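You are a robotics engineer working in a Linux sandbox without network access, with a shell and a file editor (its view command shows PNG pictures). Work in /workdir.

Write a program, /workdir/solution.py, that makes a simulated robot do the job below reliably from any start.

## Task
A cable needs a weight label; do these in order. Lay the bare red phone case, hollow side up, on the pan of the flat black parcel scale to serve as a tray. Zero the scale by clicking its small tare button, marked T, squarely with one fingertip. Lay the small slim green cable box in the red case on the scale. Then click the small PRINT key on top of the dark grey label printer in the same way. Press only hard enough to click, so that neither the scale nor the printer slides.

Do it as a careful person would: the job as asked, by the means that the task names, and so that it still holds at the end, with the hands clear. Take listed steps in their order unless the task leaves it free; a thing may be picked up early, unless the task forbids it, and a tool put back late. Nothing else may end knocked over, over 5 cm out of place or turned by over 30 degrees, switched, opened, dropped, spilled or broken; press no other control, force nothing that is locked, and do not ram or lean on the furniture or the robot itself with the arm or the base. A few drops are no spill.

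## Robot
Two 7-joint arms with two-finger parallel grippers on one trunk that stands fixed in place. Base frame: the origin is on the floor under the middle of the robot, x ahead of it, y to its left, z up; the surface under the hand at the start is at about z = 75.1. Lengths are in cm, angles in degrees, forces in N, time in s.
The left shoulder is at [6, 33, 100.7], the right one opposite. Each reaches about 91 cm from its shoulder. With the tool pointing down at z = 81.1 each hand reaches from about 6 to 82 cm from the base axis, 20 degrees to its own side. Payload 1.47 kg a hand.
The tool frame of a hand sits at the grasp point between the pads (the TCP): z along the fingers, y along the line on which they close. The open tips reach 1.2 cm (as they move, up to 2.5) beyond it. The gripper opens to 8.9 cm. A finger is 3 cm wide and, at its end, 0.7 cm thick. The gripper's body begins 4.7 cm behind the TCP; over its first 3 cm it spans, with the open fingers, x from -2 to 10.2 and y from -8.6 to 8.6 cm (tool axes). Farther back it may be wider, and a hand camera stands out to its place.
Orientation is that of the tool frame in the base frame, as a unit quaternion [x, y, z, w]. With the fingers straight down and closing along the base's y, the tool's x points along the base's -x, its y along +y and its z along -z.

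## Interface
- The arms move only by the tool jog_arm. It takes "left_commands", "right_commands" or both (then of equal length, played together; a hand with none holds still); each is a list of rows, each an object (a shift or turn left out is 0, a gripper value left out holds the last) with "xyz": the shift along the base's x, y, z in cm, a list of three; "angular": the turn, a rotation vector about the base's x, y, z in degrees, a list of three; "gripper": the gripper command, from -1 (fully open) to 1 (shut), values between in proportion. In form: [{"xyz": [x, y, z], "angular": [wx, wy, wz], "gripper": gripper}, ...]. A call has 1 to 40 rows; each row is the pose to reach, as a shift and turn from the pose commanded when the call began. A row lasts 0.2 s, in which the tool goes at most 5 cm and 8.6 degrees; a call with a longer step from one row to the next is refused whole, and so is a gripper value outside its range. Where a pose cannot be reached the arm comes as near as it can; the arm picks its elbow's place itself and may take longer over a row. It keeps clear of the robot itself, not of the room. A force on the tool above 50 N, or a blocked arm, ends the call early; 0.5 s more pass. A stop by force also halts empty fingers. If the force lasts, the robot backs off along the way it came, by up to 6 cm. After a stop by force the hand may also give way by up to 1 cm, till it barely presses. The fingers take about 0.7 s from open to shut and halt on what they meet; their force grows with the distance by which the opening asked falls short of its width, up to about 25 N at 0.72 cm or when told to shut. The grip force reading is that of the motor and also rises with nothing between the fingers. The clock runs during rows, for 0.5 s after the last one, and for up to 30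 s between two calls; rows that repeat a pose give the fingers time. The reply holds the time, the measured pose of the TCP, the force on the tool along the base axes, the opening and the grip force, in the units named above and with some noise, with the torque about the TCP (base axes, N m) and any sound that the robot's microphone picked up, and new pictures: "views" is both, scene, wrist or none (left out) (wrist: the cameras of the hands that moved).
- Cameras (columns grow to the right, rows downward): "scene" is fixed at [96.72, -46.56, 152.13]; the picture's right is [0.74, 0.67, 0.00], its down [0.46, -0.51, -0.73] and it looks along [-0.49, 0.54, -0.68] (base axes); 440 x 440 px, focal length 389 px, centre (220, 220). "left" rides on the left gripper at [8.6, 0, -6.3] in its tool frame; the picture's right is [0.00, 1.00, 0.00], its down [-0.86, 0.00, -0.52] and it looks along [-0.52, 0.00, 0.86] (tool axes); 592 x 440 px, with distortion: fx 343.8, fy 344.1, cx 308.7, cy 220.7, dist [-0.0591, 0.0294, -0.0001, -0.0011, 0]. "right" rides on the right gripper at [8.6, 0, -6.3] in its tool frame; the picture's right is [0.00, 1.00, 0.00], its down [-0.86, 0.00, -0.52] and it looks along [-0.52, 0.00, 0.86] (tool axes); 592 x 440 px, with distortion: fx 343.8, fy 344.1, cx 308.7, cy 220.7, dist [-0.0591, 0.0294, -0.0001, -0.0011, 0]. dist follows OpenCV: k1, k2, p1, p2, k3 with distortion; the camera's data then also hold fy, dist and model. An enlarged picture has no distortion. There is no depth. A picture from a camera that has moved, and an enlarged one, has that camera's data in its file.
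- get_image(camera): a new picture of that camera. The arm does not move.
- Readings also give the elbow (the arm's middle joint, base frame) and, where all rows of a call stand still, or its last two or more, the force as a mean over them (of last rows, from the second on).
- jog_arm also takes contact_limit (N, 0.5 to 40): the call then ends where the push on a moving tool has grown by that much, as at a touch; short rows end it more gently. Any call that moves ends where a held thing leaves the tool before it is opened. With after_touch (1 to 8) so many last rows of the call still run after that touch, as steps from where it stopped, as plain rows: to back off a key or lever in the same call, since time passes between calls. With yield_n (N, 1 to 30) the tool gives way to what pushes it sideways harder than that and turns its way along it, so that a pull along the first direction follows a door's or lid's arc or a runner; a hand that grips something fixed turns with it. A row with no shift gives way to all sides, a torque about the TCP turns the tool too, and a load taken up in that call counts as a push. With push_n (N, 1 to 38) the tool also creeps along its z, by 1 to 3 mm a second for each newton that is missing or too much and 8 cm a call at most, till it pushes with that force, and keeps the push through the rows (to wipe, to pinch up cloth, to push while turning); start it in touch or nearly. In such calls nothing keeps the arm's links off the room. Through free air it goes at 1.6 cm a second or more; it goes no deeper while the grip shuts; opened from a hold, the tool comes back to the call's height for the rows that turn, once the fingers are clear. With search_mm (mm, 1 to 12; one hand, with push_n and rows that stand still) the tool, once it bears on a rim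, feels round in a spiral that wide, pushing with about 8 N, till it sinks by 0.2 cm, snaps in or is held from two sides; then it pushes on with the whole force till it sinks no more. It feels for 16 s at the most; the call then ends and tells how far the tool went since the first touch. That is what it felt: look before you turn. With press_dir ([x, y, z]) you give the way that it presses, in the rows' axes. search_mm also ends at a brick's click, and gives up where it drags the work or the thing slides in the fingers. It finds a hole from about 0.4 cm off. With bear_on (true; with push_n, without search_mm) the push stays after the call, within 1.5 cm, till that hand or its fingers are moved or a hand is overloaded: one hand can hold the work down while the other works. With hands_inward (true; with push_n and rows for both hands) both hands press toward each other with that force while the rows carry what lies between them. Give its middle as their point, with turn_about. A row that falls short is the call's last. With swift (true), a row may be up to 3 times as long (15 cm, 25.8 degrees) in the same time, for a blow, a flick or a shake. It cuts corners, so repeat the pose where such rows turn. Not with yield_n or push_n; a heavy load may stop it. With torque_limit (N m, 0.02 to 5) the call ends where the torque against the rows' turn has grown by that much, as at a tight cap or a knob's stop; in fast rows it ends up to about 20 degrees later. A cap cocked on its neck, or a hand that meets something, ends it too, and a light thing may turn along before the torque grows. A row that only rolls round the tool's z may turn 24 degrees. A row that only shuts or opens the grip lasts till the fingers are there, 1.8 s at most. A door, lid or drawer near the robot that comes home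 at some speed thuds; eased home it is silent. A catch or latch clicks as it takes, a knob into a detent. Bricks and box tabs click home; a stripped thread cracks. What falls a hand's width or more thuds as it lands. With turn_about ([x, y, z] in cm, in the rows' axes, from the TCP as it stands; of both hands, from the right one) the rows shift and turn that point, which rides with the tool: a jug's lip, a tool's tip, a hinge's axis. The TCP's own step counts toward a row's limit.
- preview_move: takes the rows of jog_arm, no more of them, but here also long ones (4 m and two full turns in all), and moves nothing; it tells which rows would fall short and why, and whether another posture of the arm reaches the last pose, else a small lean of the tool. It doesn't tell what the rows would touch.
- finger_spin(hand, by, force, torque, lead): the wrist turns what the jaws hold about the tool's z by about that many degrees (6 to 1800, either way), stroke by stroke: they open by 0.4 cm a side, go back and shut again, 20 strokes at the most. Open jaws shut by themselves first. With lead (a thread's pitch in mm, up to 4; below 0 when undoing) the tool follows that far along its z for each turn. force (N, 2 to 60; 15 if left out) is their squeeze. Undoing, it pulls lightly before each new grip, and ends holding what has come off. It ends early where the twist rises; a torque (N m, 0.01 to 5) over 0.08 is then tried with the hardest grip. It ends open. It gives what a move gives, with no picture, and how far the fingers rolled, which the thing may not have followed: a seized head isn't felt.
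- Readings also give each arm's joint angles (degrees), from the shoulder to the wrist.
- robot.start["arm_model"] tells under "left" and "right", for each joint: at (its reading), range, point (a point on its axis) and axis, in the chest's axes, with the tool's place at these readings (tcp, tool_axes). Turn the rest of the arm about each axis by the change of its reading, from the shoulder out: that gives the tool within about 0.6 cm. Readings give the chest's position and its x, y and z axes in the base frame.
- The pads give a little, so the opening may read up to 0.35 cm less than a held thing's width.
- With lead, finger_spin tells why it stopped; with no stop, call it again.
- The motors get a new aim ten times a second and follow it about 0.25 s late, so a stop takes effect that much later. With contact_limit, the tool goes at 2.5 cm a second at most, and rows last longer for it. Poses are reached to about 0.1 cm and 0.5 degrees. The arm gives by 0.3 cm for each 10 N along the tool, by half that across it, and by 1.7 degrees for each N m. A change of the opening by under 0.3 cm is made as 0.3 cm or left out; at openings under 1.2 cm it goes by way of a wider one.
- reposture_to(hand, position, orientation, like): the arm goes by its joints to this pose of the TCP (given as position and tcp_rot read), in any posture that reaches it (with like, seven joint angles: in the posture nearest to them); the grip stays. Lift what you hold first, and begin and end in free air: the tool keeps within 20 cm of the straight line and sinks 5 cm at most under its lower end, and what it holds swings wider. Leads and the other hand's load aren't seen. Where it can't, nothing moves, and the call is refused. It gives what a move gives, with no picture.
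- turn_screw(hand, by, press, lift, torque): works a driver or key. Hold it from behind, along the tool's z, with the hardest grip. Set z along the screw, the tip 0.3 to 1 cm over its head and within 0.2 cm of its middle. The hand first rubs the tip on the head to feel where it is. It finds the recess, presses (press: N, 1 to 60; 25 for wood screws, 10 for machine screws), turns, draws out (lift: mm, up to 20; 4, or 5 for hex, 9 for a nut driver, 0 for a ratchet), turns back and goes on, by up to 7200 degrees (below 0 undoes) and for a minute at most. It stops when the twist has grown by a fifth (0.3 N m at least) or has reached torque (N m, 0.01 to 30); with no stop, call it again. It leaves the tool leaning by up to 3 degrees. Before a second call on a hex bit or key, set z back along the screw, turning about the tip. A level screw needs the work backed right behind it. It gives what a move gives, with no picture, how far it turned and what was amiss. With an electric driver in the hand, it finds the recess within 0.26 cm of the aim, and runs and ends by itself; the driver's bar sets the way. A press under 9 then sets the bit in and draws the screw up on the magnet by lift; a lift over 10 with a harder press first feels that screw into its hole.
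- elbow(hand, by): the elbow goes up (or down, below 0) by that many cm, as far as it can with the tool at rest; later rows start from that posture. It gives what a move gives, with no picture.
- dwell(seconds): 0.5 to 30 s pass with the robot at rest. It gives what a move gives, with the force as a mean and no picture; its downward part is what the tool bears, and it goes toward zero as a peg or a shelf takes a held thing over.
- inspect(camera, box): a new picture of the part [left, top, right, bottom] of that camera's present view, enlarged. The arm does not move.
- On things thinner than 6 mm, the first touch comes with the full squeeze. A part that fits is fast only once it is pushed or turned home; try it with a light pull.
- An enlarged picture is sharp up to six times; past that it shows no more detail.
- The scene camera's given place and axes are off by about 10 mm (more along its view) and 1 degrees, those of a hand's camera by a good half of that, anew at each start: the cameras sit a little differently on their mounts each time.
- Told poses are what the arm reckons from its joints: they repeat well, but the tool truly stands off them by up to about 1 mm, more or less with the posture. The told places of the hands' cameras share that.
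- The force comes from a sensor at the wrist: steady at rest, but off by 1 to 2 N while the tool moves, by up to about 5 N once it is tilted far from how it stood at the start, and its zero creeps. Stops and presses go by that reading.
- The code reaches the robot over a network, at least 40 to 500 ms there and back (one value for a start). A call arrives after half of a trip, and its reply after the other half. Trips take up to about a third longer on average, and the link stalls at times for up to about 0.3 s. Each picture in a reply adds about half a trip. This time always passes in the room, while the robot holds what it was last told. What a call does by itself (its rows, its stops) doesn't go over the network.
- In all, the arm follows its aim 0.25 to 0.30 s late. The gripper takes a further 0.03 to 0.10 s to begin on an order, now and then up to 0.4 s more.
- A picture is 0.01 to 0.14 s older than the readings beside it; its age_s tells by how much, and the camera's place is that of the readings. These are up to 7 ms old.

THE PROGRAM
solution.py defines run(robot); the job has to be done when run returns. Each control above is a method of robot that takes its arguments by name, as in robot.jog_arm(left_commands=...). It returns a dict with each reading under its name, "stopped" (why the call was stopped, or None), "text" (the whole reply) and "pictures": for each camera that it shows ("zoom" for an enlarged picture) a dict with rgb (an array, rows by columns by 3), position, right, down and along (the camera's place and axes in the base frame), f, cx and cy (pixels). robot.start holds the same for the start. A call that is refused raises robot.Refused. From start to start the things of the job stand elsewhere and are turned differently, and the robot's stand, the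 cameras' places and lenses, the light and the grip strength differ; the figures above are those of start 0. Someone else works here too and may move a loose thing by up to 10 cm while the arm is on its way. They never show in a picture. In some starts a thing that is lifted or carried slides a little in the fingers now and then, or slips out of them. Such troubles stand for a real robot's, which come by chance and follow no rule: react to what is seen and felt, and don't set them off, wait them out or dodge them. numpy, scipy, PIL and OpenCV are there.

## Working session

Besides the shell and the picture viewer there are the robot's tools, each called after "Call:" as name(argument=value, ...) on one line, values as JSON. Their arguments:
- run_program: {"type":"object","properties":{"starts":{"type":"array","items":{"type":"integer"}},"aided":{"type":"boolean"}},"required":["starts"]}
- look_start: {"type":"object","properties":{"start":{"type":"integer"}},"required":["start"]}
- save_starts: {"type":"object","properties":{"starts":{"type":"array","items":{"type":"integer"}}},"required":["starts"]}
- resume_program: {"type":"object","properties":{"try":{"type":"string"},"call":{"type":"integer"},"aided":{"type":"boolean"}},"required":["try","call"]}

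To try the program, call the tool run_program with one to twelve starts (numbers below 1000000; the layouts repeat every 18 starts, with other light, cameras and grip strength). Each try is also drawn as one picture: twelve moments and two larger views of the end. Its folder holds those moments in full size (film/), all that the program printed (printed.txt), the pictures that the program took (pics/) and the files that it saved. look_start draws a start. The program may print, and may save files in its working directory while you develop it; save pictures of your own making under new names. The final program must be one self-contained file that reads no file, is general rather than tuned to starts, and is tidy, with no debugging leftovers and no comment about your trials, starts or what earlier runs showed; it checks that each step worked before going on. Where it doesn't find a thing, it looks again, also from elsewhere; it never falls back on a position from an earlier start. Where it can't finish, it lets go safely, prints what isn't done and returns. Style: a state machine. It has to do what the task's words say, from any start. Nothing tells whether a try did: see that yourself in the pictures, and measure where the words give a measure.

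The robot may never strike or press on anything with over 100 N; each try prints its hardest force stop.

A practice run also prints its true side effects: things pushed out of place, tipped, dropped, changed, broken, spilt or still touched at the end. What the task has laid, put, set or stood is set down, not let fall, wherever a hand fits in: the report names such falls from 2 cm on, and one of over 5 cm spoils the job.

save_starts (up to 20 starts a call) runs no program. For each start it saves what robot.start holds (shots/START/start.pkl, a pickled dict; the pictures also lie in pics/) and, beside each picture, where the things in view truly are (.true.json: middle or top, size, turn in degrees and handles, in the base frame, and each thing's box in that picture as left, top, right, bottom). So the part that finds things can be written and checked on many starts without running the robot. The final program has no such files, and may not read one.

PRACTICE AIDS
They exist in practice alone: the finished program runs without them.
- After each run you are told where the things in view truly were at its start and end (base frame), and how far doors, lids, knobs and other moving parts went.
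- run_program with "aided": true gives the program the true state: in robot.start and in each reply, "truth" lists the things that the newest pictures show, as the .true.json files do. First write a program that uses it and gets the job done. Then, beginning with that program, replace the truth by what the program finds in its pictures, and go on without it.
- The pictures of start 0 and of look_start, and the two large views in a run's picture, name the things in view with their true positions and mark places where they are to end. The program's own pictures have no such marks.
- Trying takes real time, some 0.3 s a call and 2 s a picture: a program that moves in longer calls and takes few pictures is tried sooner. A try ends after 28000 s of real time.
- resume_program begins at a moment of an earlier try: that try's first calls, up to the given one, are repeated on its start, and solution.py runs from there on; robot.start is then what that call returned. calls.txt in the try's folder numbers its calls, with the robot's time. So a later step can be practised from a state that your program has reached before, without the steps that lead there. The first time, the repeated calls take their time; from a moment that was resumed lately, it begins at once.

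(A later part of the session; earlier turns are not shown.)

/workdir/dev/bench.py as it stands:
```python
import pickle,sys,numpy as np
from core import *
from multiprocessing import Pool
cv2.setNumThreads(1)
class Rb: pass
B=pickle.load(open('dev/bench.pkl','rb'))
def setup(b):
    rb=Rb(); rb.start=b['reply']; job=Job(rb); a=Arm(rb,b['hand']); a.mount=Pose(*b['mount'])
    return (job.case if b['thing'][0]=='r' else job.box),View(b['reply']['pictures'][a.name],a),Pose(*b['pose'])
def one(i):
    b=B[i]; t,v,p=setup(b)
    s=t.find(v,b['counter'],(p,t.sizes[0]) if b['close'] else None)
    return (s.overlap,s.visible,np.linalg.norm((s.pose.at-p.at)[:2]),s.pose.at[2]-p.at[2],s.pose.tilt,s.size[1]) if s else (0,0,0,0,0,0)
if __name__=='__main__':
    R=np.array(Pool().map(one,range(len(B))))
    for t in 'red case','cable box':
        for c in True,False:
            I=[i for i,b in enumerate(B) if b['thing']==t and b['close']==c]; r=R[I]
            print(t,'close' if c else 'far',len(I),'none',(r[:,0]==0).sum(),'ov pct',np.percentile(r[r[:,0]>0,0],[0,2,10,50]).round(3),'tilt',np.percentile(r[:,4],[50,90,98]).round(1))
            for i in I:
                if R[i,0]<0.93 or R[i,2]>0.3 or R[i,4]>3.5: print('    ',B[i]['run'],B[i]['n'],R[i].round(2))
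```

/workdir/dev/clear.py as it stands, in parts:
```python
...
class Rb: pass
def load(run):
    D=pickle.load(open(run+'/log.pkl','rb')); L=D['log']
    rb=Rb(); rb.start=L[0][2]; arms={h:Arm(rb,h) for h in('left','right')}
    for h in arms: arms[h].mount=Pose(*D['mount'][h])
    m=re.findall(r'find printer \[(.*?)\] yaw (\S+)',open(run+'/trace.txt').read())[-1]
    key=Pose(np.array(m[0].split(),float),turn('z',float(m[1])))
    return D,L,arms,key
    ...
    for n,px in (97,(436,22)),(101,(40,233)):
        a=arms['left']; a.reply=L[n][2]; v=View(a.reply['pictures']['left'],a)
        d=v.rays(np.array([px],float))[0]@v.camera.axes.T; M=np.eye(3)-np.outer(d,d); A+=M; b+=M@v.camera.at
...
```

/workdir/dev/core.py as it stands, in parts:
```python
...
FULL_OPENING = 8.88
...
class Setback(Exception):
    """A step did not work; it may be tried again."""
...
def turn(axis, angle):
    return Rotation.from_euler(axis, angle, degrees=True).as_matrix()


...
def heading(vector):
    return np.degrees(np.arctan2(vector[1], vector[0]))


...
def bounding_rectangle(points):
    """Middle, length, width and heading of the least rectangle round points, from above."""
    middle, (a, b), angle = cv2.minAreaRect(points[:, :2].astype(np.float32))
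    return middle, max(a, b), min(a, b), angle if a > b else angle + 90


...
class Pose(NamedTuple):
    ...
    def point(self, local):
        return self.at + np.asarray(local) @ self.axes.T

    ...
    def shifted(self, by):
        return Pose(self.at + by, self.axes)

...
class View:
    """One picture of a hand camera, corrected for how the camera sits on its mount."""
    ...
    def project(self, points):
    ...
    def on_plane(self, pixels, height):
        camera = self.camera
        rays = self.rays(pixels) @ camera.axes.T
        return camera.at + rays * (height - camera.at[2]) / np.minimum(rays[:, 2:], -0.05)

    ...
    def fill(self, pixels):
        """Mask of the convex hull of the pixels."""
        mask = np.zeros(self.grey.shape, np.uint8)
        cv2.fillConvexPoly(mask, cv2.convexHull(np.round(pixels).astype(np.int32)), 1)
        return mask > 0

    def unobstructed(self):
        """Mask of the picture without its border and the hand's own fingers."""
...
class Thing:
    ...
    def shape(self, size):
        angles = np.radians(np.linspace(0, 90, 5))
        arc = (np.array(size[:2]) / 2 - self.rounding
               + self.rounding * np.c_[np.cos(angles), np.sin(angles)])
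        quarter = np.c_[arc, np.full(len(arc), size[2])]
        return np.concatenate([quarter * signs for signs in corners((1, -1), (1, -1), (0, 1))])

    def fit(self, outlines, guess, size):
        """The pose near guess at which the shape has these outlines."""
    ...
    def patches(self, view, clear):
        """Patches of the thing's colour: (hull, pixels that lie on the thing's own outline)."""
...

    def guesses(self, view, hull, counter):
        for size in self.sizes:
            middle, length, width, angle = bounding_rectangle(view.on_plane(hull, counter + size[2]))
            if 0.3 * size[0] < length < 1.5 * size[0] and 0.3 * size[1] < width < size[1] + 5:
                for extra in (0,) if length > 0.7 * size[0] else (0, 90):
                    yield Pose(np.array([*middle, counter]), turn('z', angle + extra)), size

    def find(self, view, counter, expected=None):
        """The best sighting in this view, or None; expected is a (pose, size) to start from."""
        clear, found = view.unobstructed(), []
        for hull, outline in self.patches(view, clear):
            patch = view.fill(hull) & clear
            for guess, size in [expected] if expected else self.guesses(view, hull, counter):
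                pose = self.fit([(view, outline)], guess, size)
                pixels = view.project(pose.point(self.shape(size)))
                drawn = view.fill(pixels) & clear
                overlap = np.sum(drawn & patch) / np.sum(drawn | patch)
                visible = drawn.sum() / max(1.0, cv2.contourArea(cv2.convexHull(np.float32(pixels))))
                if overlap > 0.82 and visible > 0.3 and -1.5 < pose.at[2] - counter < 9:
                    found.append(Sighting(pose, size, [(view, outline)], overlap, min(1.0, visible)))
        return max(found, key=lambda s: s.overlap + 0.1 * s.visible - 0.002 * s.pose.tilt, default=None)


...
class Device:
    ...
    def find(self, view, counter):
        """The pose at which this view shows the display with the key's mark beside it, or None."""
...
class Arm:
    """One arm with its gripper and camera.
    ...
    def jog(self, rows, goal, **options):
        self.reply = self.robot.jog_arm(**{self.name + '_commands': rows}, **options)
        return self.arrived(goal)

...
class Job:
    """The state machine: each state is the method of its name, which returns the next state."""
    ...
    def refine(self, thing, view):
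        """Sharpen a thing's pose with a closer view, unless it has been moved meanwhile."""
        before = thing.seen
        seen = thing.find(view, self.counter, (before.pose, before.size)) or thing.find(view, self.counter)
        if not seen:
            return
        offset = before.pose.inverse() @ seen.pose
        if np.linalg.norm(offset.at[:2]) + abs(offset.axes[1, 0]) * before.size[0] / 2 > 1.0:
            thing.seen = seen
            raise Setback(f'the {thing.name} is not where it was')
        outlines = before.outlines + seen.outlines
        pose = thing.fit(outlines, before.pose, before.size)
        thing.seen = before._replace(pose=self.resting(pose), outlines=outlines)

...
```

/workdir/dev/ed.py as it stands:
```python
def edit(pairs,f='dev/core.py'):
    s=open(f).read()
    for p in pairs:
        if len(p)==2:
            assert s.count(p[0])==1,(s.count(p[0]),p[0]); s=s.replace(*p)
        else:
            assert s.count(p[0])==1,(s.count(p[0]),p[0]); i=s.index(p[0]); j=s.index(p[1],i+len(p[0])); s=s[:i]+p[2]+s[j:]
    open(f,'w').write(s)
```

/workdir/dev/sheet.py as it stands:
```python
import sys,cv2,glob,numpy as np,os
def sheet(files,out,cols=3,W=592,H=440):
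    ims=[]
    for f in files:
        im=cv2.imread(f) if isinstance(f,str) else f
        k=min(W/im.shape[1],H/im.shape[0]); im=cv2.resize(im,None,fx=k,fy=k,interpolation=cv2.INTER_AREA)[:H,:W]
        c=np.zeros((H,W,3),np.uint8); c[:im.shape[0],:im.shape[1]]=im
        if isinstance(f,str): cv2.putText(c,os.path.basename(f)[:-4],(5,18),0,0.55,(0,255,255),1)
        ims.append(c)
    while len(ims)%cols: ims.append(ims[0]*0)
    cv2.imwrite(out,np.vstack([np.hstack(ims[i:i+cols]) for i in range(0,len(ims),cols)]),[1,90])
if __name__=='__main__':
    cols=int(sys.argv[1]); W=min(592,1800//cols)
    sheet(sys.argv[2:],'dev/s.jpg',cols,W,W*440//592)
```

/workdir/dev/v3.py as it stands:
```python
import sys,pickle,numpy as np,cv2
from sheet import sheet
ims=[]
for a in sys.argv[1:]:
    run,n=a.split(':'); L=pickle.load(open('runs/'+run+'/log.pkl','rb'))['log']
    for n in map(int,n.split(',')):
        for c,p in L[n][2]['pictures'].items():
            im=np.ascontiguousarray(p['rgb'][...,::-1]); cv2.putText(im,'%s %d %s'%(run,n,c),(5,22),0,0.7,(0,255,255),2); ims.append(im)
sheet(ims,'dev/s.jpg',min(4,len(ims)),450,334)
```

```bash
cd /workdir && grep -E "^ +(79|8[0-9]|9[0-6]) .*PIC" runs/010_start1005/trace.txt | cut -c1-60; python3 dev/v3.py 010_start1005:79,83,88,95
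```

```text
   79 jog l t 129.6 [38.95, 33.34, 82.74] [0, -12, -1, 156, 
   83 jog l t 136.6 [39.04, 33.3, 78.26] [1, -4, -1, 157, 0,
   86 jog l t 141.1 [38.98, 33.32, 82.22] [1, -11, -1, 156, 
   88 jog l t 146.3 [45.4, -7.98, 82.24] [30, 30, 19, 103, -
   95 jog l t 158.5 [42.63, -5.04, 94.5] [38, -3, 8, 137, 1,
```

View /workdir/dev/s.jpg

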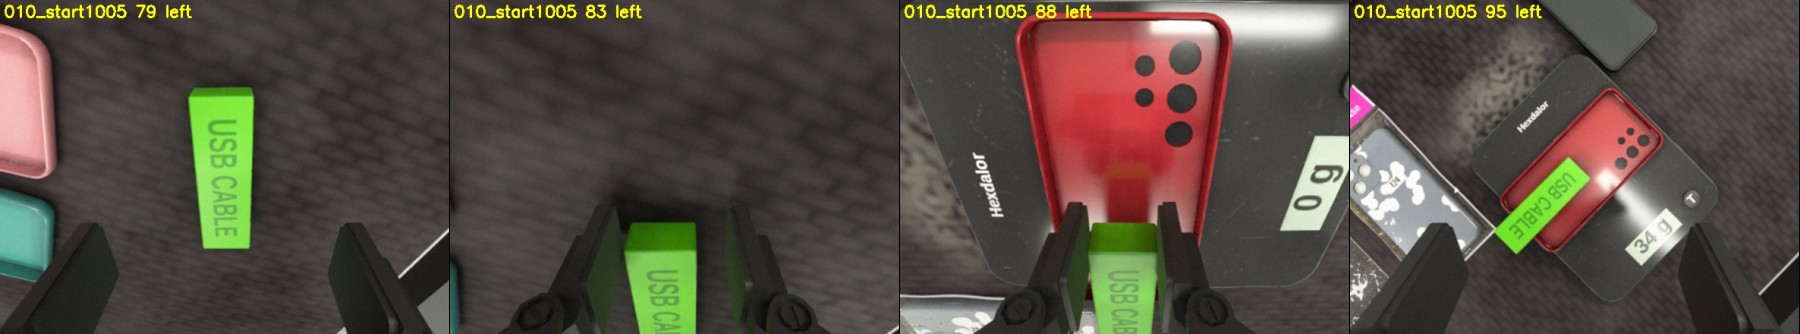

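```bash
cd /workdir && cat > dev/dbg.py <<'EOF'
from clear import *
np.set_printoptions(precision=2)
D,L,arms,key=load('runs/'+sys.argv[1]); rb=Rb(); rb.start=L[0][2]; job=Job(rb); t=getattr(job,sys.argv[2])
for n in map(int,sys.argv[3:]):
    h=list(L[n][2]['pictures'])[0]; a=arms[h]; a.reply=L[n][2]; v=View(a.reply['pictures'][h],a); clear=v.unobstructed()
    for hull,outline in t.patches(v,clear):
        print(n,'patch',cv2.boundingRect(hull),len(outline),bounding_rectangle(v.on_plane(hull,D['counter']+t.sizes[0][2])))
        patch=v.fill(hull)&clear
        for g,size in t.guesses(v,hull,D['counter']):
            p=t.fit([(v,outline)],g,size); px=v.project(p.point(t.shape(size))); dr=v.fill(px)&clear
            print('   ',g.at,'->',p.at,'%.0f %.1f'%(heading(p.axes[:,0]),p.tilt),size,(dr&patch).sum()/(dr|patch).sum(),dr.sum()/cv2.contourArea(cv2.convexHull(np.float32(px))))
EOF
python3 dev/dbg.py 010_start1005 box 83 86
```

```text
83 patch (233, 293, 92, 146) 156 ((38.73268508911133, 35.72923278808594), 7.697265625, 2.9562957286834717, 110.07774543762207)
    [38.73 35.73 75.3 ] -> [38.99 34.96 74.18] 110 14.6 (9.8, 3.0, 1.8) 0.5088947849158366 1.0082530136301355
    [39.14 34.06 75.3 ] -> [40.28 29.9  75.88] 110 15.1 (9.8, 1.8, 3.0) 0.2880290441266051 0.8777768054812142
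    [39.14 34.06 75.3 ] -> [36.25 34.1  74.69] -180 19.8 (9.8, 1.8, 3.0) 0.592622247640835 0.5812612680001165
83 patch (233, 293, 92, 146) 156 ((38.73268508911133, 35.72923278808594), 7.697265625, 2.9562957286834717, 110.07774543762207)
    [38.73 35.73 75.3 ] -> [38.99 34.96 74.18] 110 14.6 (9.8, 3.0, 1.8) 0.5088947849158366 1.0082530136301355
    [39.14 34.06 75.3 ] -> [40.28 29.9  75.88] 110 15.1 (9.8, 1.8, 3.0) 0.2880290441266051 0.8777768054812142
    [39.14 34.06 75.3 ] -> [36.25 34.1  74.69] -180 19.8 (9.8, 1.8, 3.0) 0.592622247640835 0.5812612680001165
86 patch (255, 293, 81, 146) 38 ((36.59254455566406, 40.93334197998047), 11.822701454162598, 4.065309047698975, 109.58721542358398)
    [36.59 40.93 75.3 ] -> [37.14 39.52 77.62] 107 1.3 (9.8, 3.0, 1.8) 0.9935976360502339 0.6946972470407748
    [37.08 39.29 75.3 ] -> [38.11 36.1  81.36] 107 3.3 (9.8, 1.8, 3.0) 0.9910120659935976 0.3971919688214515
86 patch (255, 293, 81, 146) 38 ((36.59254455566406, 40.93334197998047), 11.822701454162598, 4.065309047698975, 109.58721542358398)
    [36.59 40.93 75.3 ] -> [37.14 39.52 77.62] 107 1.3 (9.8, 3.0, 1.8) 0.9935976360502339 0.6946972470407748
    [37.08 39.29 75.3 ] -> [38.11 36.1  81.36] 107 3.3 (9.8, 1.8, 3.0) 0.9910120659935976 0.3971919688214515
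```

```bash
cd /workdir && cat > dev/e.py <<'EOF'
from ed import edit
edit([
("    def guesses(self, view, hull, counter):","    def find(self, view, counter, expected=None):",
'''    def guesses(self, view, hull, counter):
        """Rough (pose, size) pairs for a patch; several where it is only a part of the thing."""
        for size in self.sizes:
            middle, length, width, angle = bounding_rectangle(view.on_plane(hull, counter + size[2]))
            if 0.3 * size[0] < length < 1.5 * size[0] and 0.3 * size[1] < width < size[1] + 5:
                extras = (0,) if length > 0.7 * size[0] else (0, 90)
                shares = (0,) if length > size[0] else (0, 0.25, -0.25)
                for extra, share in itertools.product(extras, shares):
                    pose = Pose(np.array([*middle, counter]), turn('z', angle + extra))
                    yield pose.shifted(share * size[0] * pose.axes[:, 0]), size

'''),
("""        if not seen:
            return
        offset""","""        if not seen:
            if self.reaches[thing] > 2:
                return      # shows from afar every time, so only glare can hide it from here
            raise Setback(f'the {thing.name} is out of sight')
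        offset"""),
])
EOF
python3 dev/e.py; python3 dev/dbg.py 010_start1005 box 83 | head -4; python3 dev/mkbench.py runs/00[67]_* runs/010_*; time OMP_NUM_THREADS=1 python3 dev/bench.py
```

```text
83 patch (233, 293, 92, 146) 156 ((38.73268508911133, 35.72923278808594), 7.697265625, 2.9562957286834717, 110.07774543762207)
    [38.73 35.73 75.3 ] -> [38.99 34.96 74.18] 110 14.6 (9.8, 3.0, 1.8) 0.5088947849158366 1.0082530136301355
    [37.89 38.03 75.3 ] -> [37.79 38.39 75.09] 110 0.8 (9.8, 3.0, 1.8) 0.9924032020911616 0.8051175598392214
    [39.57 33.43 75.3 ] -> [38.94 35.   74.16] 110 15.1 (9.8, 3.0, 1.8) 0.5135571759158188 1.0107818647971845
605
red case close 181 none 0 ov pct [0.985 0.986 0.989 0.993] tilt [0.5 1.2 1.8]
     007_start35 46 [0.99 0.99 0.01 0.04 7.57 8.  ]
red case far 154 none 0 ov pct [0.972 0.975 0.979 0.985] tilt [0.5 1.7 2.5]
     007_start35 43 [0.98 1.   0.   0.   7.85 8.  ]
cable box close 186 none 3 ov pct [0.829 0.957 0.971 0.99 ] tilt [0.6 1.  3.7]
     006_start23 80 [ 0.99  0.87  0.   -0.    7.53  3.  ]
     006_start23 82 [0.99 0.87 0.02 0.01 7.57 3.  ]
     007_start50 76 [ 0.86  0.84  0.07 -0.09  0.7   3.  ]
     007_start50 98 [ 0.83  0.84  0.05 -0.15  0.26  3.  ]
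     010_start1005 83 [0. 0. 0. 0. 0. 0.]
     010_start1005 86 [0. 0. 0. 0. 0. 0.]
     010_start1005 88 [0. 0. 0. 0. 0. 0.]
     010_start1005 102 [ 0.99  1.    0.02 -0.04  6.99  3.  ]
     010_start1005 106 [ 0.99  1.    0.01 -0.01  6.84  3.  ]
cable box far 84 none 0 ov pct [0.941 0.955 0.97  0.981] tilt [0.5 1.5 3.2]
     007_start42 99 [ 0.96  1.   38.35 -2.17  1.92  3.  ]
     010_start1005 100 [ 0.97  1.    0.05 -0.13  7.37  3.  ]
real	0m13.807s
user	0m24.769s
sys	0m1.781s
```

```bash
cd /workdir && cat > dev/sab.py <<'EOF'


# ---- deliberate drops (practice only)
_move=Arm.move_to; _lay=Job.lay; _S={'job':None,'n':Counter(),'rng':None}
def _lay2(self):
    _S['job']=self
    if _S['rng'] is None: _S['rng']=np.random.default_rng(int(self.counter*1e4))
    return _lay(self)
def _move2(arm,goal,step=2.5):
    job=_S['job']; dist=np.linalg.norm((goal.at-arm.aim.at)[:2])
    if job and job.grasp and dist>7 and _S['n'][job.grasp.thing]<2:
        k=_S['n'][job.grasp.thing]; _S['n'][job.grasp.thing]+=1
        left=min(dist-3,_S['rng'].uniform(8,15) if k==0 else _S['rng'].uniform(3,9))
        rows=arm.rows([goal],step); rows=rows[:max(2,int(round(len(rows)*(1-left/dist))))]
        rows[-1]['gripper']=1-2*min(FULL_OPENING,arm.opening+1.5)/FULL_OPENING
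        arm.jog(rows,goal); arm.aim=arm.pose
        raise Setback('DROPPED %s %.1f cm short'%(job.grasp.thing.name,left))
    return _move(arm,goal,step)
Arm.move_to=_move2; Job.lay=_lay2
EOF
cat dev/core.py dev/wrap.py dev/sab.py > solution.py && python3 -c "import solution"
```

```text
(no output)
```

Call:
run_program(starts=[1800,1806,1808,1809,1810,1812,1814,1802], aided=true)

```text
start 1800: the program ran to its end; ended at 333 s after 195 calls; force stops 0; side effects: none; picture: runs/011_start1800/film.png
truly, at the start (base frame, cm): bare phone case middle [33.0, 12.7, 75.4], turned -147.0 degrees; parcel scale pan top [48.4, -11.5, 76.6], turned -96.0 degrees; parcel scale tare button middle [37.4, -15.8, 76.8], slid to -0.0 (shut 0.0, open 0.2); cable box middle [47.2, 13.3, 75.7], turned -18.0 degrees; red phone case top [33.0, 12.7, 75.0], turned -147.0 degrees; print key middle [88.8, 0.3, 83.1], slid to -0.0 (shut 0.0, open 0.2); parcel scale middle [46.6, -11.3, 75.7], turned -96.0 degrees; screen glass middle [59.1, -25.8, 75.8], turned -96.0 degrees; customer phone middle [59.1, -25.8, 75.3], turned -96.0 degrees; empty yellow-topped sleeve middle [64.7, 16.3, 75.0]; packed phone case middle [63.6, 3.4, 75.4], turned -96.0 degrees; bare phone case middle [63.7, 29.0, 75.4], turned -92.0 degrees; sponge middle [56.6, -38.6, 76.5]; bare phone case middle [64.7, 38.5, 75.4], turned -98.0 degrees; sealer time dial middle [76.1, 39.7, 78.2], turned to -45.0 degrees (shut -45.0, open 45.0)
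truly, at the end (base frame, cm): bare phone case middle [48.5, -11.5, 77.2], turned 173.0 degrees; parcel scale pan top [48.4, -11.5, 76.6], turned -96.0 degrees; parcel scale tare button middle [37.4, -15.8, 76.8], slid to -0.0 (shut 0.0, open 0.2); cable box middle [48.5, -11.5, 77.7], turned -7.0 degrees; red phone case top [48.5, -11.5, 76.8], turned 173.0 degrees; print key middle [88.8, 0.3, 83.1], slid to -0.0 (shut 0.0, open 0.2)
truly, parts that move: parcel scale tare button slides from 0 (shut) to 2 (open) mm: -0 at the start, -0 to 2 on the way, -0 at the end; print key slides from 0 (shut) to 2 (open) mm: -0 at the start, -0 to 1.5 on the way, -0 at the end; sealer time dial turns from -45 (shut) to 45 (open) degrees: -45 at the start, -45 to -45 on the way, -45 at the end; curing lamp start key slides from 0 (shut) to 2 (open) mm: -0 at the start, -0 to -0 on the way, -0 at the end; curing lamp drawer slides from 0 (shut) to 175 (open) mm: 0 at the start, 0 to 0 on the way, 0 at the end; label printer lid turns from 0 (shut) to 105 (open) degrees: -0 at the start, -0 to -0 on the way, -0 at the end; sealer arm turns from -20 (shut) to 0 (open) degrees: -20 at the start, -20 to -20 on the way, -20 at the end
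LAY_CASE: DROPPED red case 10.0 cm short
LAY_CASE: DROPPED red case 8.4 cm short
LAY_BOX: DROPPED cable box 12.1 cm short
LAY_BOX: DROPPED cable box 4.7 cm short
Done: the cable is weighed and its label printed.

start 1806: the program ran to its end; ended at 214 s after 149 calls; force stops 0; side effects: none; picture: runs/011_start1806/film.png
truly, at the start (base frame, cm): bare phone case middle [29.2, -9.5, 75.5], turned 1.0 degrees; parcel scale pan top [49.8, -16.7, 76.7], turned -84.0 degrees; parcel scale tare button middle [40.0, -23.3, 76.8], slid to -0.0 (shut 0.0, open 0.2); cable box middle [39.3, 20.4, 75.8], turned 10.0 degrees; red phone case top [29.2, -9.5, 75.1], turned 1.0 degrees; print key middle [86.8, 3.3, 83.1], slid to -0.0 (shut 0.0, open 0.2); parcel scale middle [48.0, -16.9, 75.8], turned -84.0 degrees; packed phone case middle [61.5, 1.0, 75.5], turned -84.0 degrees; empty yellow-topped sleeve middle [59.9, 13.9, 75.0]; bare phone case middle [56.2, 26.1, 75.5], turned -80.0 degrees; screen glass middle [63.2, -28.4, 75.9], turned -84.0 degrees; customer phone middle [63.2, -28.4, 75.4], turned -84.0 degrees; bare phone case middle [55.2, 35.6, 75.5], turned -86.0 degrees
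truly, at the end (base frame, cm): bare phone case middle [32.4, -14.8, 75.5], turned 4.0 degrees; parcel scale pan top [49.9, -16.7, 76.7], turned -84.0 degrees; parcel scale tare button middle [40.1, -23.3, 76.8], slid to -0.0 (shut 0.0, open 0.2); cable box middle [39.3, 20.4, 75.8], turned 10.0 degrees; red phone case top [32.4, -14.8, 75.1], turned 4.0 degrees; print key middle [86.8, 3.3, 83.1], slid to -0.0 (shut 0.0, open 0.2)
truly, parts that move: parcel scale tare button slides from 0 (shut) to 2 (open) mm: -0 at the start, -0 to -0 on the way, -0 at the end; print key slides from 0 (shut) to 2 (open) mm: -0 at the start, -0 to -0 on the way, -0 at the end; curing lamp start key slides from 0 (shut) to 2 (open) mm: -0 at the start, -0 to -0 on the way, -0 at the end; curing lamp drawer slides from 0 (shut) to 175 (open) mm: 0 at the start, 0 to 0 on the way, 0 at the end; label printer lid turns from 0 (shut) to 105 (open) degrees: -0 at the start, -0 to -0 on the way, -0 at the end; sealer time dial turns from -45 (shut) to 45 (open) degrees: -45 at the start, -45 to -45 on the way, -45 at the end; sealer arm turns from -20 (shut) to 0 (open) degrees: -20 at the start, -20 to -20 on the way, -20 at the end
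TAKE_CASE: the red case is not where it was
TAKE_CASE: the fingers met something on their way round the red case
TAKE_CASE: the fingers met something on their way round the red case
TAKE_CASE: the fingers missed the red case
TAKE_CASE: the fingers met something on their way round the red case
TAKE_CASE: the fingers met something on their way round the red case
TAKE_CASE: the fingers met something on their way round the red case
TAKE_CASE: the fingers met something on their way round the red case
TAKE_CASE: the fingers met something on their way round the red case
TAKE_CASE: the fingers met something on their way round the red case
TAKE_CASE: the fingers met something on their way round the red case
TAKE_CASE: the fingers met something on their way round the red case
Not done: lay the red case on the scale; zero the scale; lay the cable box in the case; print the label

start 1808: the program ran to its end; ended at 328 s after 194 calls; force stops 0; side effects: none; picture: runs/011_start1808/film.png
truly, at the start (base frame, cm): bare phone case middle [26.0, 2.2, 75.3], turned -178.0 degrees; parcel scale pan top [44.1, -13.6, 76.6], turned -93.0 degrees; parcel scale tare button middle [33.4, -18.6, 76.7], slid to -0.0 (shut 0.0, open 0.2); cable box middle [30.6, 37.6, 75.7], turned -46.0 degrees; red phone case top [26.0, 2.2, 75.0], turned -178.0 degrees; print key middle [83.7, 0.6, 83.0], slid to -0.0 (shut 0.0, open 0.2); parcel scale middle [42.3, -13.5, 75.7], turned -93.0 degrees; screen glass middle [55.6, -27.2, 75.8], turned -93.0 degrees; customer phone middle [55.6, -27.2, 75.2], turned -93.0 degrees; empty yellow-topped sleeve middle [58.7, 15.2, 74.9]; bare phone case middle [56.9, 27.8, 75.3], turned -89.0 degrees; packed phone case middle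 [58.3, 2.2, 75.4], turned -93.0 degrees
truly, at the end (base frame, cm): bare phone case middle [43.9, -13.4, 77.1], turned 177.0 degrees; parcel scale pan top [44.1, -13.6, 76.6], turned -93.0 degrees; parcel scale tare button middle [33.4, -18.6, 76.7], slid to -0.0 (shut 0.0, open 0.2); cable box middle [44.0, -13.4, 77.7], turned 177.0 degrees; red phone case top [43.9, -13.4, 76.8], turned 177.0 degrees; print key middle [83.7, 0.6, 83.0], slid to -0.0 (shut 0.0, open 0.2); sponge middle [54.0, -40.1, 76.4]
truly, parts that move: parcel scale tare button slides from 0 (shut) to 2 (open) mm: -0 at the start, -0 to 2 on the way, -0 at the end; print key slides from 0 (shut) to 2 (open) mm: -0 at the start, -0 to 1.5 on the way, -0 at the end; curing lamp start key slides from 0 (shut) to 2 (open) mm: -0 at the start, -0 to -0 on the way, -0 at the end; curing lamp drawer slides from 0 (shut) to 175 (open) mm: 0 at the start, 0 to 0 on the way, 0 at the end; label printer lid turns from 0 (shut) to 105 (open) degrees: -0 at the start, -0 to -0 on the way, -0 at the end; sealer arm turns from -20 (shut) to 0 (open) degrees: -20 at the start, -20 to -20 on the way, -20 at the end; sealer time dial turns from -45 (shut) to 45 (open) degrees: -45 at the start, -45 to -45 on the way, -45 at the end
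LAY_CASE: DROPPED red case 12.4 cm short
LAY_CASE: DROPPED red case 8.8 cm short
LAY_BOX: DROPPED cable box 14.5 cm short
LAY_BOX: DROPPED cable box 3.6 cm short
Done: the cable is weighed and its label printed.

start 1809: the program ran to its end; ended at 383 s after 247 calls; force stops 0; side effects: none; picture: runs/011_start1809/film.png
truly, at the start (base frame, cm): bare phone case middle [39.7, 1.8, 76.5], turned -120.0 degrees; parcel scale pan top [48.2, -21.7, 77.7], turned -97.0 degrees; parcel scale tare button middle [37.2, -26.0, 77.8], slid to -0.0 (shut 0.0, open 0.2); cable box middle [47.3, 24.4, 76.8], turned -162.0 degrees; red phone case top [39.7, 1.8, 76.1], turned -120.0 degrees; print key middle [88.7, -10.1, 84.2], slid to -0.0 (shut 0.0, open 0.2); empty yellow-topped sleeve middle [64.7, 6.1, 76.1]; bare phone case middle [63.7, 18.8, 76.5], turned -93.0 degrees; packed phone case middle [63.5, -6.9, 76.5], turned -97.0 degrees; bare phone case middle [64.8, 28.2, 76.5], turned -99.0 degrees; parcel scale middle [46.4, -21.5, 76.8], turned -97.0 degrees; sealer time dial middle [76.2, 29.4, 79.3], turned to -45.0 degrees (shut -45.0, open 45.0)
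truly, at the end (base frame, cm): bare phone case middle [48.1, -21.9, 78.3], turned 173.0 degrees; parcel scale pan top [48.2, -21.7, 77.7], turned -97.0 degrees; parcel scale tare button middle [37.2, -26.0, 77.8], slid to -0.0 (shut 0.0, open 0.2); cable box middle [48.2, -22.1, 78.8], turned 173.0 degrees; red phone case top [48.1, -21.9, 77.9], turned 173.0 degrees; print key middle [88.7, -10.1, 84.2], slid to -0.0 (shut 0.0, open 0.2); sponge middle [56.3, -48.8, 77.5]
truly, parts that move: parcel scale tare button slides from 0 (shut) to 2 (open) mm: -0 at the start, -0 to 2 on the way, -0 at the end; print key slides from 0 (shut) to 2 (open) mm: -0 at the start, -0 to 1.5 on the way, -0 at the end; sealer time dial turns from -45 (shut) to 45 (open) degrees: -45 at the start, -45 to -45 on the way, -45 at the end; curing lamp start key slides from 0 (shut) to 2 (open) mm: -0 at the start, -0 to -0 on the way, -0 at the end; label printer lid turns from 0 (shut) to 105 (open) degrees: -0 at the start, -0 to -0 on the way, -0 at the end; curing lamp drawer slides from 0 (shut) to 175 (open) mm: 0 at the start, 0 to 0 on the way, 0 at the end; sealer arm turns from -20 (shut) to 0 (open) degrees: -20 at the start, -20 to -20 on the way, -20 at the end
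LAY_CASE: DROPPED red case 8.6 cm short
TAKE_CASE: the red case is not where it was
LAY_CASE: DROPPED red case 5.2 cm short
LAY_BOX: DROPPED cable box 9.7 cm short
PUT_BOX_BACK: DROPPED cable box 4.2 cm short
Done: the cable is weighed and its label printed.

start 1810: the program ran to its end; ended at 310 s after 197 calls; force stops 0; side effects: none; picture: runs/011_start1810/film.png
truly, at the start (base frame, cm): bare phone case middle [36.3, 31.8, 76.1], turned -123.0 degrees; parcel scale pan top [53.0, -11.7, 77.4], turned -84.0 degrees; parcel scale tare button middle [43.3, -18.4, 77.5], slid to -0.0 (shut 0.0, open 0.2); cable box middle [45.7, 17.7, 76.5], turned -77.0 degrees; red phone case top [36.3, 31.8, 75.8], turned -123.0 degrees; print key middle [89.9, 8.7, 83.8], slid to -0.0 (shut 0.0, open 0.2); bare phone case middle [59.0, 31.2, 76.1], turned -80.0 degrees; empty yellow-topped sleeve middle [62.8, 19.0, 75.7]; parcel scale middle [51.2, -11.9, 76.5], turned -84.0 degrees; bare phone case middle [57.9, 40.6, 76.1], turned -86.0 degrees; packed phone case middle [64.5, 6.1, 76.2], turned -84.0 degrees; sealer time dial middle [68.8, 44.4, 79.0], turned to -45.0 degrees (shut -45.0, open 45.0)
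truly, at the end (base frame, cm): bare phone case middle [53.3, -11.1, 77.9], turned -169.0 degrees; parcel scale pan top [53.0, -11.7, 77.4], turned -84.0 degrees; parcel scale tare button middle [43.3, -18.4, 77.5], slid to -0.0 (shut 0.0, open 0.2); cable box middle [52.9, -11.5, 78.5], turned -173.0 degrees; red phone case top [53.3, -11.1, 77.6], turned -169.0 degrees; print key middle [89.9, 8.7, 83.8], slid to -0.0 (shut 0.0, open 0.2)
truly, parts that move: parcel scale tare button slides from 0 (shut) to 2 (open) mm: -0 at the start, -0 to 2 on the way, -0 at the end; print key slides from 0 (shut) to 2 (open) mm: -0 at the start, -0 to 1.5 on the way, -0 at the end; sealer time dial turns from -45 (shut) to 45 (open) degrees: -45 at the start, -45 to -45 on the way, -45 at the end; curing lamp start key slides from 0 (shut) to 2 (open) mm: -0 at the start, -0 to -0 on the way, -0 at the end; curing lamp drawer slides from 0 (shut) to 175 (open) mm: 0 at the start, 0 to 0 on the way, 0 at the end; label printer lid turns from 0 (shut) to 105 (open) degrees: -0 at the start, -0 to -0 on the way, -0 at the end; sealer arm turns from -20 (shut) to 0 (open) degrees: -20 at the start, -20 to -20 on the way, -20 at the end
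LAY_CASE: DROPPED red case 8.9 cm short
LAY_CASE: DROPPED red case 5.3 cm short
LAY_BOX: DROPPED cable box 13.6 cm short
LAY_BOX: DROPPED cable box 3.9 cm short
Done: the cable is weighed and its label printed.

start 1812: the program ran to its end; ended at 348 s after 195 calls; force stops 0; side effects: none; picture: runs/011_start1812/film.png
truly, at the start (base frame, cm): bare phone case middle [37.1, 13.0, 76.0], turned 79.0 degrees; parcel scale pan top [48.1, -6.9, 77.2], turned -90.0 degrees; parcel scale tare button middle [37.8, -12.4, 77.3], slid to -0.0 (shut 0.0, open 0.2); cable box middle [29.9, 48.1, 76.3], turned 163.0 degrees; red phone case top [37.1, 13.0, 75.6], turned 79.0 degrees; print key middle [87.0, 9.5, 83.6], slid to -0.0 (shut 0.0, open 0.2); bare phone case middle [58.6, 35.2, 76.0], turned -86.0 degrees; bare phone case middle [58.6, 44.7, 76.0], turned -92.0 degrees; parcel scale middle [46.3, -6.9, 76.3], turned -90.0 degrees; empty yellow-topped sleeve middle [61.1, 22.7, 75.5]; sealer time dial middle [69.7, 47.2, 78.8], turned to -45.0 degrees (shut -45.0, open 45.0); screen glass middle [60.4, -19.8, 76.4], turned -90.0 degrees; customer phone middle [60.4, -19.8, 75.9], turned -90.0 degrees; packed phone case middle [61.5, 9.7, 76.0], turned -90.0 degrees; sealer arm middle [85.5, 47.3, 90.6], turned to -20.0 degrees (shut -20.0, open 0.0); desk charger middle [66.0, 65.2, 77.2], turned -90.0 degrees
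truly, at the end (base frame, cm): bare phone case middle [47.9, -6.6, 77.8], turned 1.0 degrees; parcel scale pan top [48.1, -6.9, 77.2], turned -90.0 degrees; parcel scale tare button middle [37.8, -12.4, 77.3], slid to -0.0 (shut 0.0, open 0.2); cable box middle [48.0, -6.6, 78.3], turned 1.0 degrees; red phone case top [47.9, -6.6, 77.4], turned 1.0 degrees; print key middle [87.0, 9.5, 83.6], slid to -0.0 (shut 0.0, open 0.2)
truly, parts that move: parcel scale tare button slides from 0 (shut) to 2 (open) mm: -0 at the start, -0 to 2 on the way, -0 at the end; print key slides from 0 (shut) to 2 (open) mm: -0 at the start, -0 to 1.5 on the way, -0 at the end; sealer time dial turns from -45 (shut) to 45 (open) degrees: -45 at the start, -45 to -45 on the way, -45 at the end; sealer arm turns from -20 (shut) to 0 (open) degrees: -20 at the start, -20 to -20 on the way, -20 at the end; curing lamp start key slides from 0 (shut) to 2 (open) mm: -0 at the start, -0 to -0 on the way, -0 at the end; curing lamp drawer slides from 0 (shut) to 175 (open) mm: 0 at the start, 0 to 0 on the way, 0 at the end; label printer lid turns from 0 (shut) to 105 (open) degrees: -0 at the start, -0 to -0 on the way, -0 at the end
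LAY_CASE: DROPPED red case 12.4 cm short
LAY_CASE: DROPPED red case 4.1 cm short
LAY_BOX: DROPPED cable box 11.4 cm short
LAY_BOX: DROPPED cable box 3.3 cm short
Done: the cable is weighed and its label printed.

start 1814: the program ran to its end; ended at 251 s after 171 calls; force stops 0; side effects: none; picture: runs/011_start1814/film.png
truly, at the start (base frame, cm): bare phone case middle [34.4, -5.3, 75.0], turned 172.0 degrees; parcel scale pan top [46.8, -23.7, 76.3], turned -89.0 degrees; parcel scale tare button middle [36.6, -29.4, 76.4], slid to -0.0 (shut 0.0, open 0.2); cable box middle [23.6, 15.0, 75.4], turned -3.0 degrees; red phone case top [34.4, -5.3, 74.7], turned 172.0 degrees; print key middle [85.4, -6.7, 82.7], slid to -0.0 (shut 0.0, open 0.2); screen glass middle [59.3, -36.5, 75.5], turned -89.0 degrees; bare phone case middle [56.7, 18.5, 75.0], turned -85.0 degrees; customer phone middle [59.3, -36.5, 74.9], turned -89.0 degrees; empty yellow-topped sleeve middle [59.4, 6.0, 74.6]; parcel scale middle [45.0, -23.8, 75.4], turned -89.0 degrees; sponge middle [58.6, -49.5, 76.1]; bare phone case middle [56.5, 28.0, 75.0], turned -91.0 degrees; packed phone case middle [59.9, -6.9, 75.1], turned -89.0 degrees; curing lamp start key middle [82.6, -25.2, 80.7], slid to -0.0 (shut 0.0, open 0.2); sealer arm middle [83.3, 31.1, 89.7], turned to -20.0 degrees (shut -20.0, open 0.0)
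truly, at the end (base frame, cm): bare phone case middle [47.5, -24.4, 76.8], turned 178.0 degrees; parcel scale pan top [46.8, -23.7, 76.3], turned -89.0 degrees; parcel scale tare button middle [36.6, -29.4, 76.4], slid to -0.0 (shut 0.0, open 0.2); cable box middle [47.4, -24.5, 77.4], turned -2.0 degrees; red phone case top [47.5, -24.4, 76.5], turned 178.0 degrees; print key middle [85.4, -6.7, 82.7], slid to -0.0 (shut 0.0, open 0.2); sponge middle [58.6, -49.5, 76.1]
truly, parts that move: parcel scale tare button slides from 0 (shut) to 2 (open) mm: -0 at the start, -0 to 2 on the way, -0 at the end; print key slides from 0 (shut) to 2 (open) mm: -0 at the start, -0 to 1.5 on the way, -0 at the end; curing lamp start key slides from 0 (shut) to 2 (open) mm: -0 at the start, -0 to -0 on the way, -0 at the end; sealer arm turns from -20 (shut) to 0 (open) degrees: -20 at the start, -20 to -20 on the way, -20 at the end; label printer lid turns from 0 (shut) to 105 (open) degrees: -0 at the start, -0 to -0 on the way, -0 at the end; curing lamp drawer slides from 0 (shut) to 175 (open) mm: 0 at the start, 0 to 0 on the way, 0 at the end; sealer time dial turns from -45 (shut) to 45 (open) degrees: -45 at the start, -45 to -45 on the way, -45 at the end
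LAY_CASE: DROPPED red case 8.3 cm short
TAKE_CASE: the red case is not where it was
LAY_BOX: DROPPED cable box 11.1 cm short
LAY_BOX: DROPPED cable box 7.9 cm short
Done: the cable is weighed and its label printed.

start 1802: the program ran to its end; ended at 310 s after 206 calls; force stops 0; side effects: none; picture: runs/011_start1802/film.png
truly, at the start (base frame, cm): bare phone case middle [40.0, 7.1, 76.6], turned 60.0 degrees; parcel scale pan top [47.8, -16.0, 77.8], turned -95.0 degrees; parcel scale tare button middle [36.9, -20.6, 77.9], slid to -0.0 (shut 0.0, open 0.2); cable box middle [41.6, 23.4, 76.9], turned -1.0 degrees; red phone case top [40.0, 7.1, 76.2], turned 60.0 degrees; print key middle [87.9, -3.2, 84.3], slid to -0.0 (shut 0.0, open 0.2); parcel scale middle [46.0, -15.8, 76.9], turned -95.0 degrees; empty yellow-topped sleeve middle [63.4, 12.3, 76.2]; bare phone case middle [62.0, 24.9, 76.6], turned -91.0 degrees; packed phone case middle [62.6, -0.7, 76.6], turned -95.0 degrees; screen glass middle [58.8, -30.0, 77.0], turned -95.0 degrees; customer phone middle [58.8, -30.0, 76.5], turned -95.0 degrees; bare phone case middle [62.8, 34.4, 76.6], turned -97.0 degrees; sponge middle [56.7, -42.8, 77.6]; sealer time dial middle [74.2, 36.0, 79.4], turned to -45.0 degrees (shut -45.0, open 45.0)
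truly, at the end (base frame, cm): bare phone case middle [47.8, -15.9, 78.4], turned -5.0 degrees; parcel scale pan top [47.8, -16.0, 77.8], turned -95.0 degrees; parcel scale tare button middle [36.9, -20.6, 77.9], slid to -0.0 (shut 0.0, open 0.2); cable box middle [47.8, -15.9, 78.9], turned -5.0 degrees; red phone case top [47.8, -15.9, 78.0], turned -5.0 degrees; print key middle [87.9, -3.2, 84.3], slid to -0.0 (shut 0.0, open 0.2); sponge middle [56.7, -42.8, 77.6]
truly, parts that move: parcel scale tare button slides from 0 (shut) to 2 (open) mm: -0 at the start, -0 to 2 on the way, -0 at the end; print key slides from 0 (shut) to 2 (open) mm: -0 at the start, -0 to 1.5 on the way, -0 at the end; sealer time dial turns from -45 (shut) to 45 (open) degrees: -45 at the start, -45 to -45 on the way, -45 at the end; curing lamp start key slides from 0 (shut) to 2 (open) mm: -0 at the start, -0 to -0 on the way, -0 at the end; curing lamp drawer slides from 0 (shut) to 175 (open) mm: 0 at the start, 0 to 0 on the way, 0 at the end; label printer lid turns from 0 (shut) to 105 (open) degrees: -0 at the start, -0 to -0 on the way, -0 at the end; sealer arm turns from -20 (shut) to 0 (open) degrees: -20 at the start, -20 to -20 on the way, -20 at the end
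LAY_CASE: DROPPED red case 10.2 cm short
LAY_CASE: DROPPED red case 6.8 cm short
TAKE_CASE: the red case is not where it was
LAY_BOX: DROPPED cable box 15.0 cm short
LAY_BOX: DROPPED cable box 8.5 cm short
Done: the cable is weighed and its label printed.
```

```bash
cd /workdir && sed -n '/SURVEYED/,$p' runs/011_start1806/trace.txt | grep -E "SETB|refined|CL|PIC" | cut -c1-110 | sed -E 's/\[(-?[0-9]+, ){6}-?[0-9]+\] //; s/\| box.*//' | head -34; python3 dev/v3.py 011_start1806:$(sed -n '/SURVEYED/,$p' runs/011_start1806/trace.txt | grep PIC | awk '{print $1}' | sed -n '2p;4p;6p;13p' | paste -sd,)
```

```text
   26 jog l t 47.0 [27.26, -5.85, 92.24] F [0.0, -0.4, 0.4] w 8.88 0.0 PIC   
   31 jog r t 56.4 [29.23, -9.47, 88.85] F [0.1, 0.0, -0.4] w 8.88 0.1 PIC   
 refined case [29.28 -9.43 75.04] yaw 90.8 tilt 0.0 
   33 jog r t 58.8 [29.27, -9.45, 81.4] F [0.1, -0.1, -0.3] w 8.88 0.0 PIC   
SETBACK take_case the red case is not where it was
   36 jog r t 63.0 [36.04, -12.11, 94.74] F [-0.3, 0.1, 0.0] w 8.88 0.1 PIC   
   39 jog r t 66.0 [31.69, -14.88, 88.86] F [-0.2, -0.1, -0.3] w 8.88 0.0 PIC   
 refined case [ 31.75 -14.84  75.04] yaw 92.9 tilt 0.0 
   41 jog r t 68.5 [31.71, -14.89, 81.35] F [0.1, -0.1, 0.0] w 8.88 0.0 PIC   
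 refined case [ 31.75 -14.87  75.04] yaw 92.9 tilt 0.0 
   43 jog r t 71.5 [31.76, -14.92, 77.91] F [-1.0, -0.9, 1.1] w 8.88 0.1  CL stop
SETBACK take_case the fingers met something on their way round the red case
   46 jog r t 76.1 [36.02, -11.9, 94.92] F [0.1, -0.3, 0.0] w 8.88 0.0 PIC   
   49 jog r t 79.1 [31.36, -11.63, 88.85] F [0.1, 0.0, -0.2] w 8.88 0.0 PIC   
 refined case [ 31.73 -14.88  75.04] yaw 92.9 tilt 0.0 
   51 jog r t 81.5 [31.52, -11.6, 81.33] F [-0.2, 0.0, 0.1] w 8.88 0.0 PIC   
 refined case [ 31.73 -14.92  75.04] yaw 92.9 tilt 0.0 
   53 jog r t 84.3 [31.57, -11.63, 77.97] F [-0.6, -0.4, 2.1] w 8.88 0.1  CL stop
SETBACK take_case the fingers met something on their way round the red case
   56 jog r t 89.0 [36.01, -11.96, 94.98] F [-0.1, -0.1, -0.1] w 8.88 0.0 PIC   
   59 jog r t 92.2 [31.87, -18.17, 88.88] F [-0.3, -0.2, -0.2] w 8.88 0.0 PIC   
 refined case [ 31.73 -14.84  75.04] yaw 92.9 tilt 0.0 
   61 jog r t 94.6 [31.85, -18.1, 81.37] F [-0.1, -0.1, 0.1] w 8.88 0.2 PIC   
 refined case [ 31.73 -14.89  75.04] yaw 93.0 tilt 0.0 
   63 jog r t 98.3 [31.85, -18.16, 77.17] F [-0.2, -0.1, 0.5] w 8.88 0.2  CL stop
   64 jog r t 99.1 [31.85, -18.16, 77.17] F [-0.2, -0.2, 0.5] w 8.88 0.1 PIC   
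 refined case [ 31.75 -14.93  75.04] yaw 92.9 tilt 0.0 
SETBACK take_case the fingers missed the red case
   69 jog r t 107.7 [36.2, -11.78, 95.71] F [0.1, 0.2, -0.3] w 8.88 0.0 PIC   
   72 jog r t 110.6 [31.95, -9.01, 88.85] F [0.0, -0.1, 0.0] w 8.88 0.1 PIC   
 refined case [ 32.48 -14.66  75.04] yaw 93.5 tilt 0.0 
   74 jog r t 113.0 [32.08, -8.91, 81.36] F [0.0, 0.0, 0.2] w 8.88 0.1 PIC   
 refined case [ 32.49 -14.67  75.04] yaw 93.6 tilt 0.0 
   76 jog r t 115.8 [32.18, -8.95, 77.98] F [-0.1, 0.2, 0.0] w 8.88 0.1  CL stoppe
```

View /workdir/dev/s.jpg

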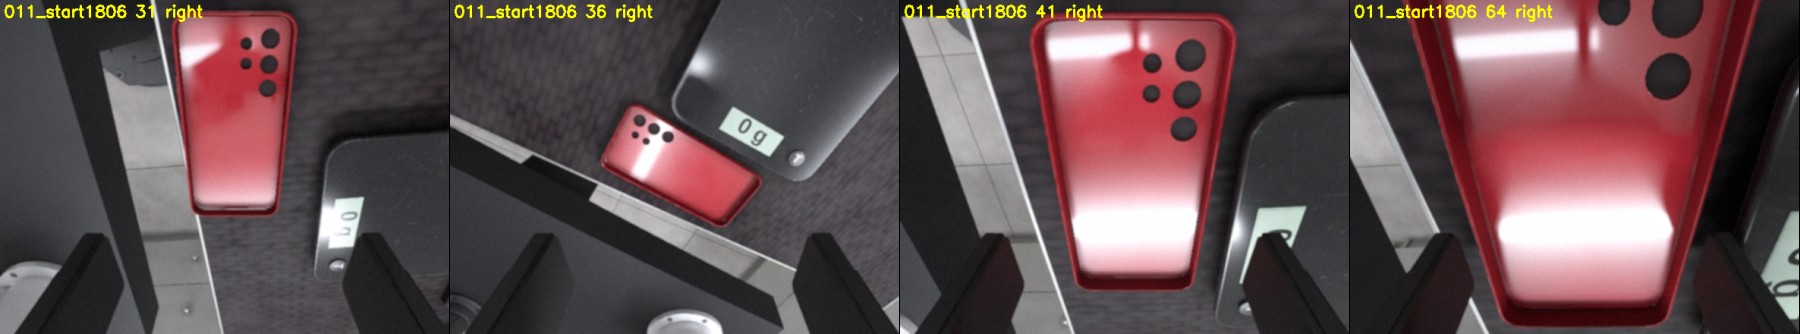

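```bash
cd /workdir && grep -E "^ +6[3-8] " runs/011_start1806/trace.txt | cut -c1-150; python3 - <<'EOF'
import pickle
L=pickle.load(open('/workdir/runs/011_start1806/log.pkl','rb'))['log']
print(L[65][1]); print(L[65][2]['text'][:500])
print([t for t in L[36][2]['truth'] if 'case' in t['name'] or 'scale' in t['name']])
EOF
grep -E "STATE|SETB|find (cab|red)|read" runs/011_start1809/trace.txt | sed -n '/DROPPED cable box 9.7/,/PUT_BOX_BACK/p' | cut -c1-120; grep -h "1.8, 3.0" <(for d in runs/011_*; do sed -n '/SURVEYED/,$p' $d/trace.txt; done) | head
```

```text
   63 jog r t 98.3 [31.85, -18.16, 77.17] [30, -7, 0, 164, 0, 23, -63] F [-0.2, -0.1, 0.5] w 8.88 0.2  CL stopped in row 9 (right hand): the force on 
   64 jog r t 99.1 [31.85, -18.16, 77.17] [30, -7, 0, 164, 0, 23, -63] F [-0.2, -0.2, 0.5] w 8.88 0.1 PIC   
   65 jog r t 101.5 [32.12, -18.06, 77.66] [30, -8, 0, 164, -1, 23, -63] F [-0.2, 0.2, 0.4] w 8.0 0.1   stopped in row 3 (right hand): the held thing 
   66 jog r t 102.9 [32.03, -18.09, 77.59] [30, -8, 0, 164, -1, 23, -62] F [-1.5, -0.9, -0.6] w 8.83 0.1    
   67 jog r t 104.8 [32.09, -18.03, 86.99] [30, -26, 0, 159, 0, 46, -63] F [0.1, 0.0, -0.2] w 8.88 0.0    
   68 rep r t 106.8 [36.2, -11.75, 95.74] [34, -23, 1, 142, 0, 55, 0] F [-0.1, 0.1, -0.4] w 8.88 0.1    
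{'right_commands': [{'gripper': -0.7229729729729728}, {'gripper': -0.7229729729729728}, {'gripper': -0.7229729729729728}]}
t: 101.5
left_position: [31.02, 58.04, 110.03]
left_tcp_rot: [0.924, 0.382, -0.002, 0.0]
left_wrist_force: [0.1, -0.4, 0.3]
left_mean force: [0.27, -0.1, 0.51]
left_wrist_torque: [0.05, 0.02, 0.0]
left_gripper_width: 8.88
left_gripper_force: 0.1
left_joint angles: [-43.1, -23.5, -1.4, 117.9, -0.6, 85.8, 0.5]
left_elbow: [0.9, 28.39, 129.72]
right_position: [32.12, -18.06, 77.66]
right_tcp_rot: [0.688, 0.726, 0.007, 0.005]
right_wrist_force: [-0.2, 0.2, 0.4]
right_mean force: [-0.34, -0.77, 7.63]
[{'name': 'bare phone case', 'centre': [31.7, -15.0, 75.5], 'size': [8.0, 16.4, 1.1], 'yaw': 3.0, 'tilt': 0, 'foot_top_z': [74.9, 76.0]}, {'name': 'parcel scale pan', 'top': [49.8, -16.7, 76.7], 'size': [14.6, 14.0], 'yaw': -84.0}, {'name': 'parcel scale tare button', 'centre': [40.0, -23.3, 76.8], 'handles': [[40.0, -23.3, 76.9]], 'moves': 'slides', 'axis': [0.0, 0.0, -1.0], 'now': -0.0, 'shut_open': [0.0, 0.2]}, {'name': 'red phone case', 'top': [31.7, -15.0, 75.1], 'size': [7.6, 16.0], 'yaw': 3.0}, {'name': 'parcel scale', 'centre': [48.0, -16.9, 75.8], 'size': [17.0, 22.0, 1.8], 'yaw': -84.0, 'tilt': 0, 'foot_top_z': [74.9, 76.7]}, {'name': 'packed phone case', 'centre': [61.5, 1.0, 75.5], 'size': [10.2, 23.5, 1.2], 'yaw': -84.0, 'tilt': 0, 'foot_top_z': [74.9, 76.1]}]
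SETBACK lay_box DROPPED cable box 9.7 cm short
 find cable box [47.59 -9.37 75.91] yaw 89.7 tilt 9.8 (9.8, 3.0, 1.8) ov 0.92 vis 1.00
 find red case [ 48.15 -22.13  76.86] yaw 83.0 tilt 1.0 (16.4, 8.0, 1.1) ov 0.95 vis 1.00
STATE CHECK_BOX -> PUT_BOX_BACK
```

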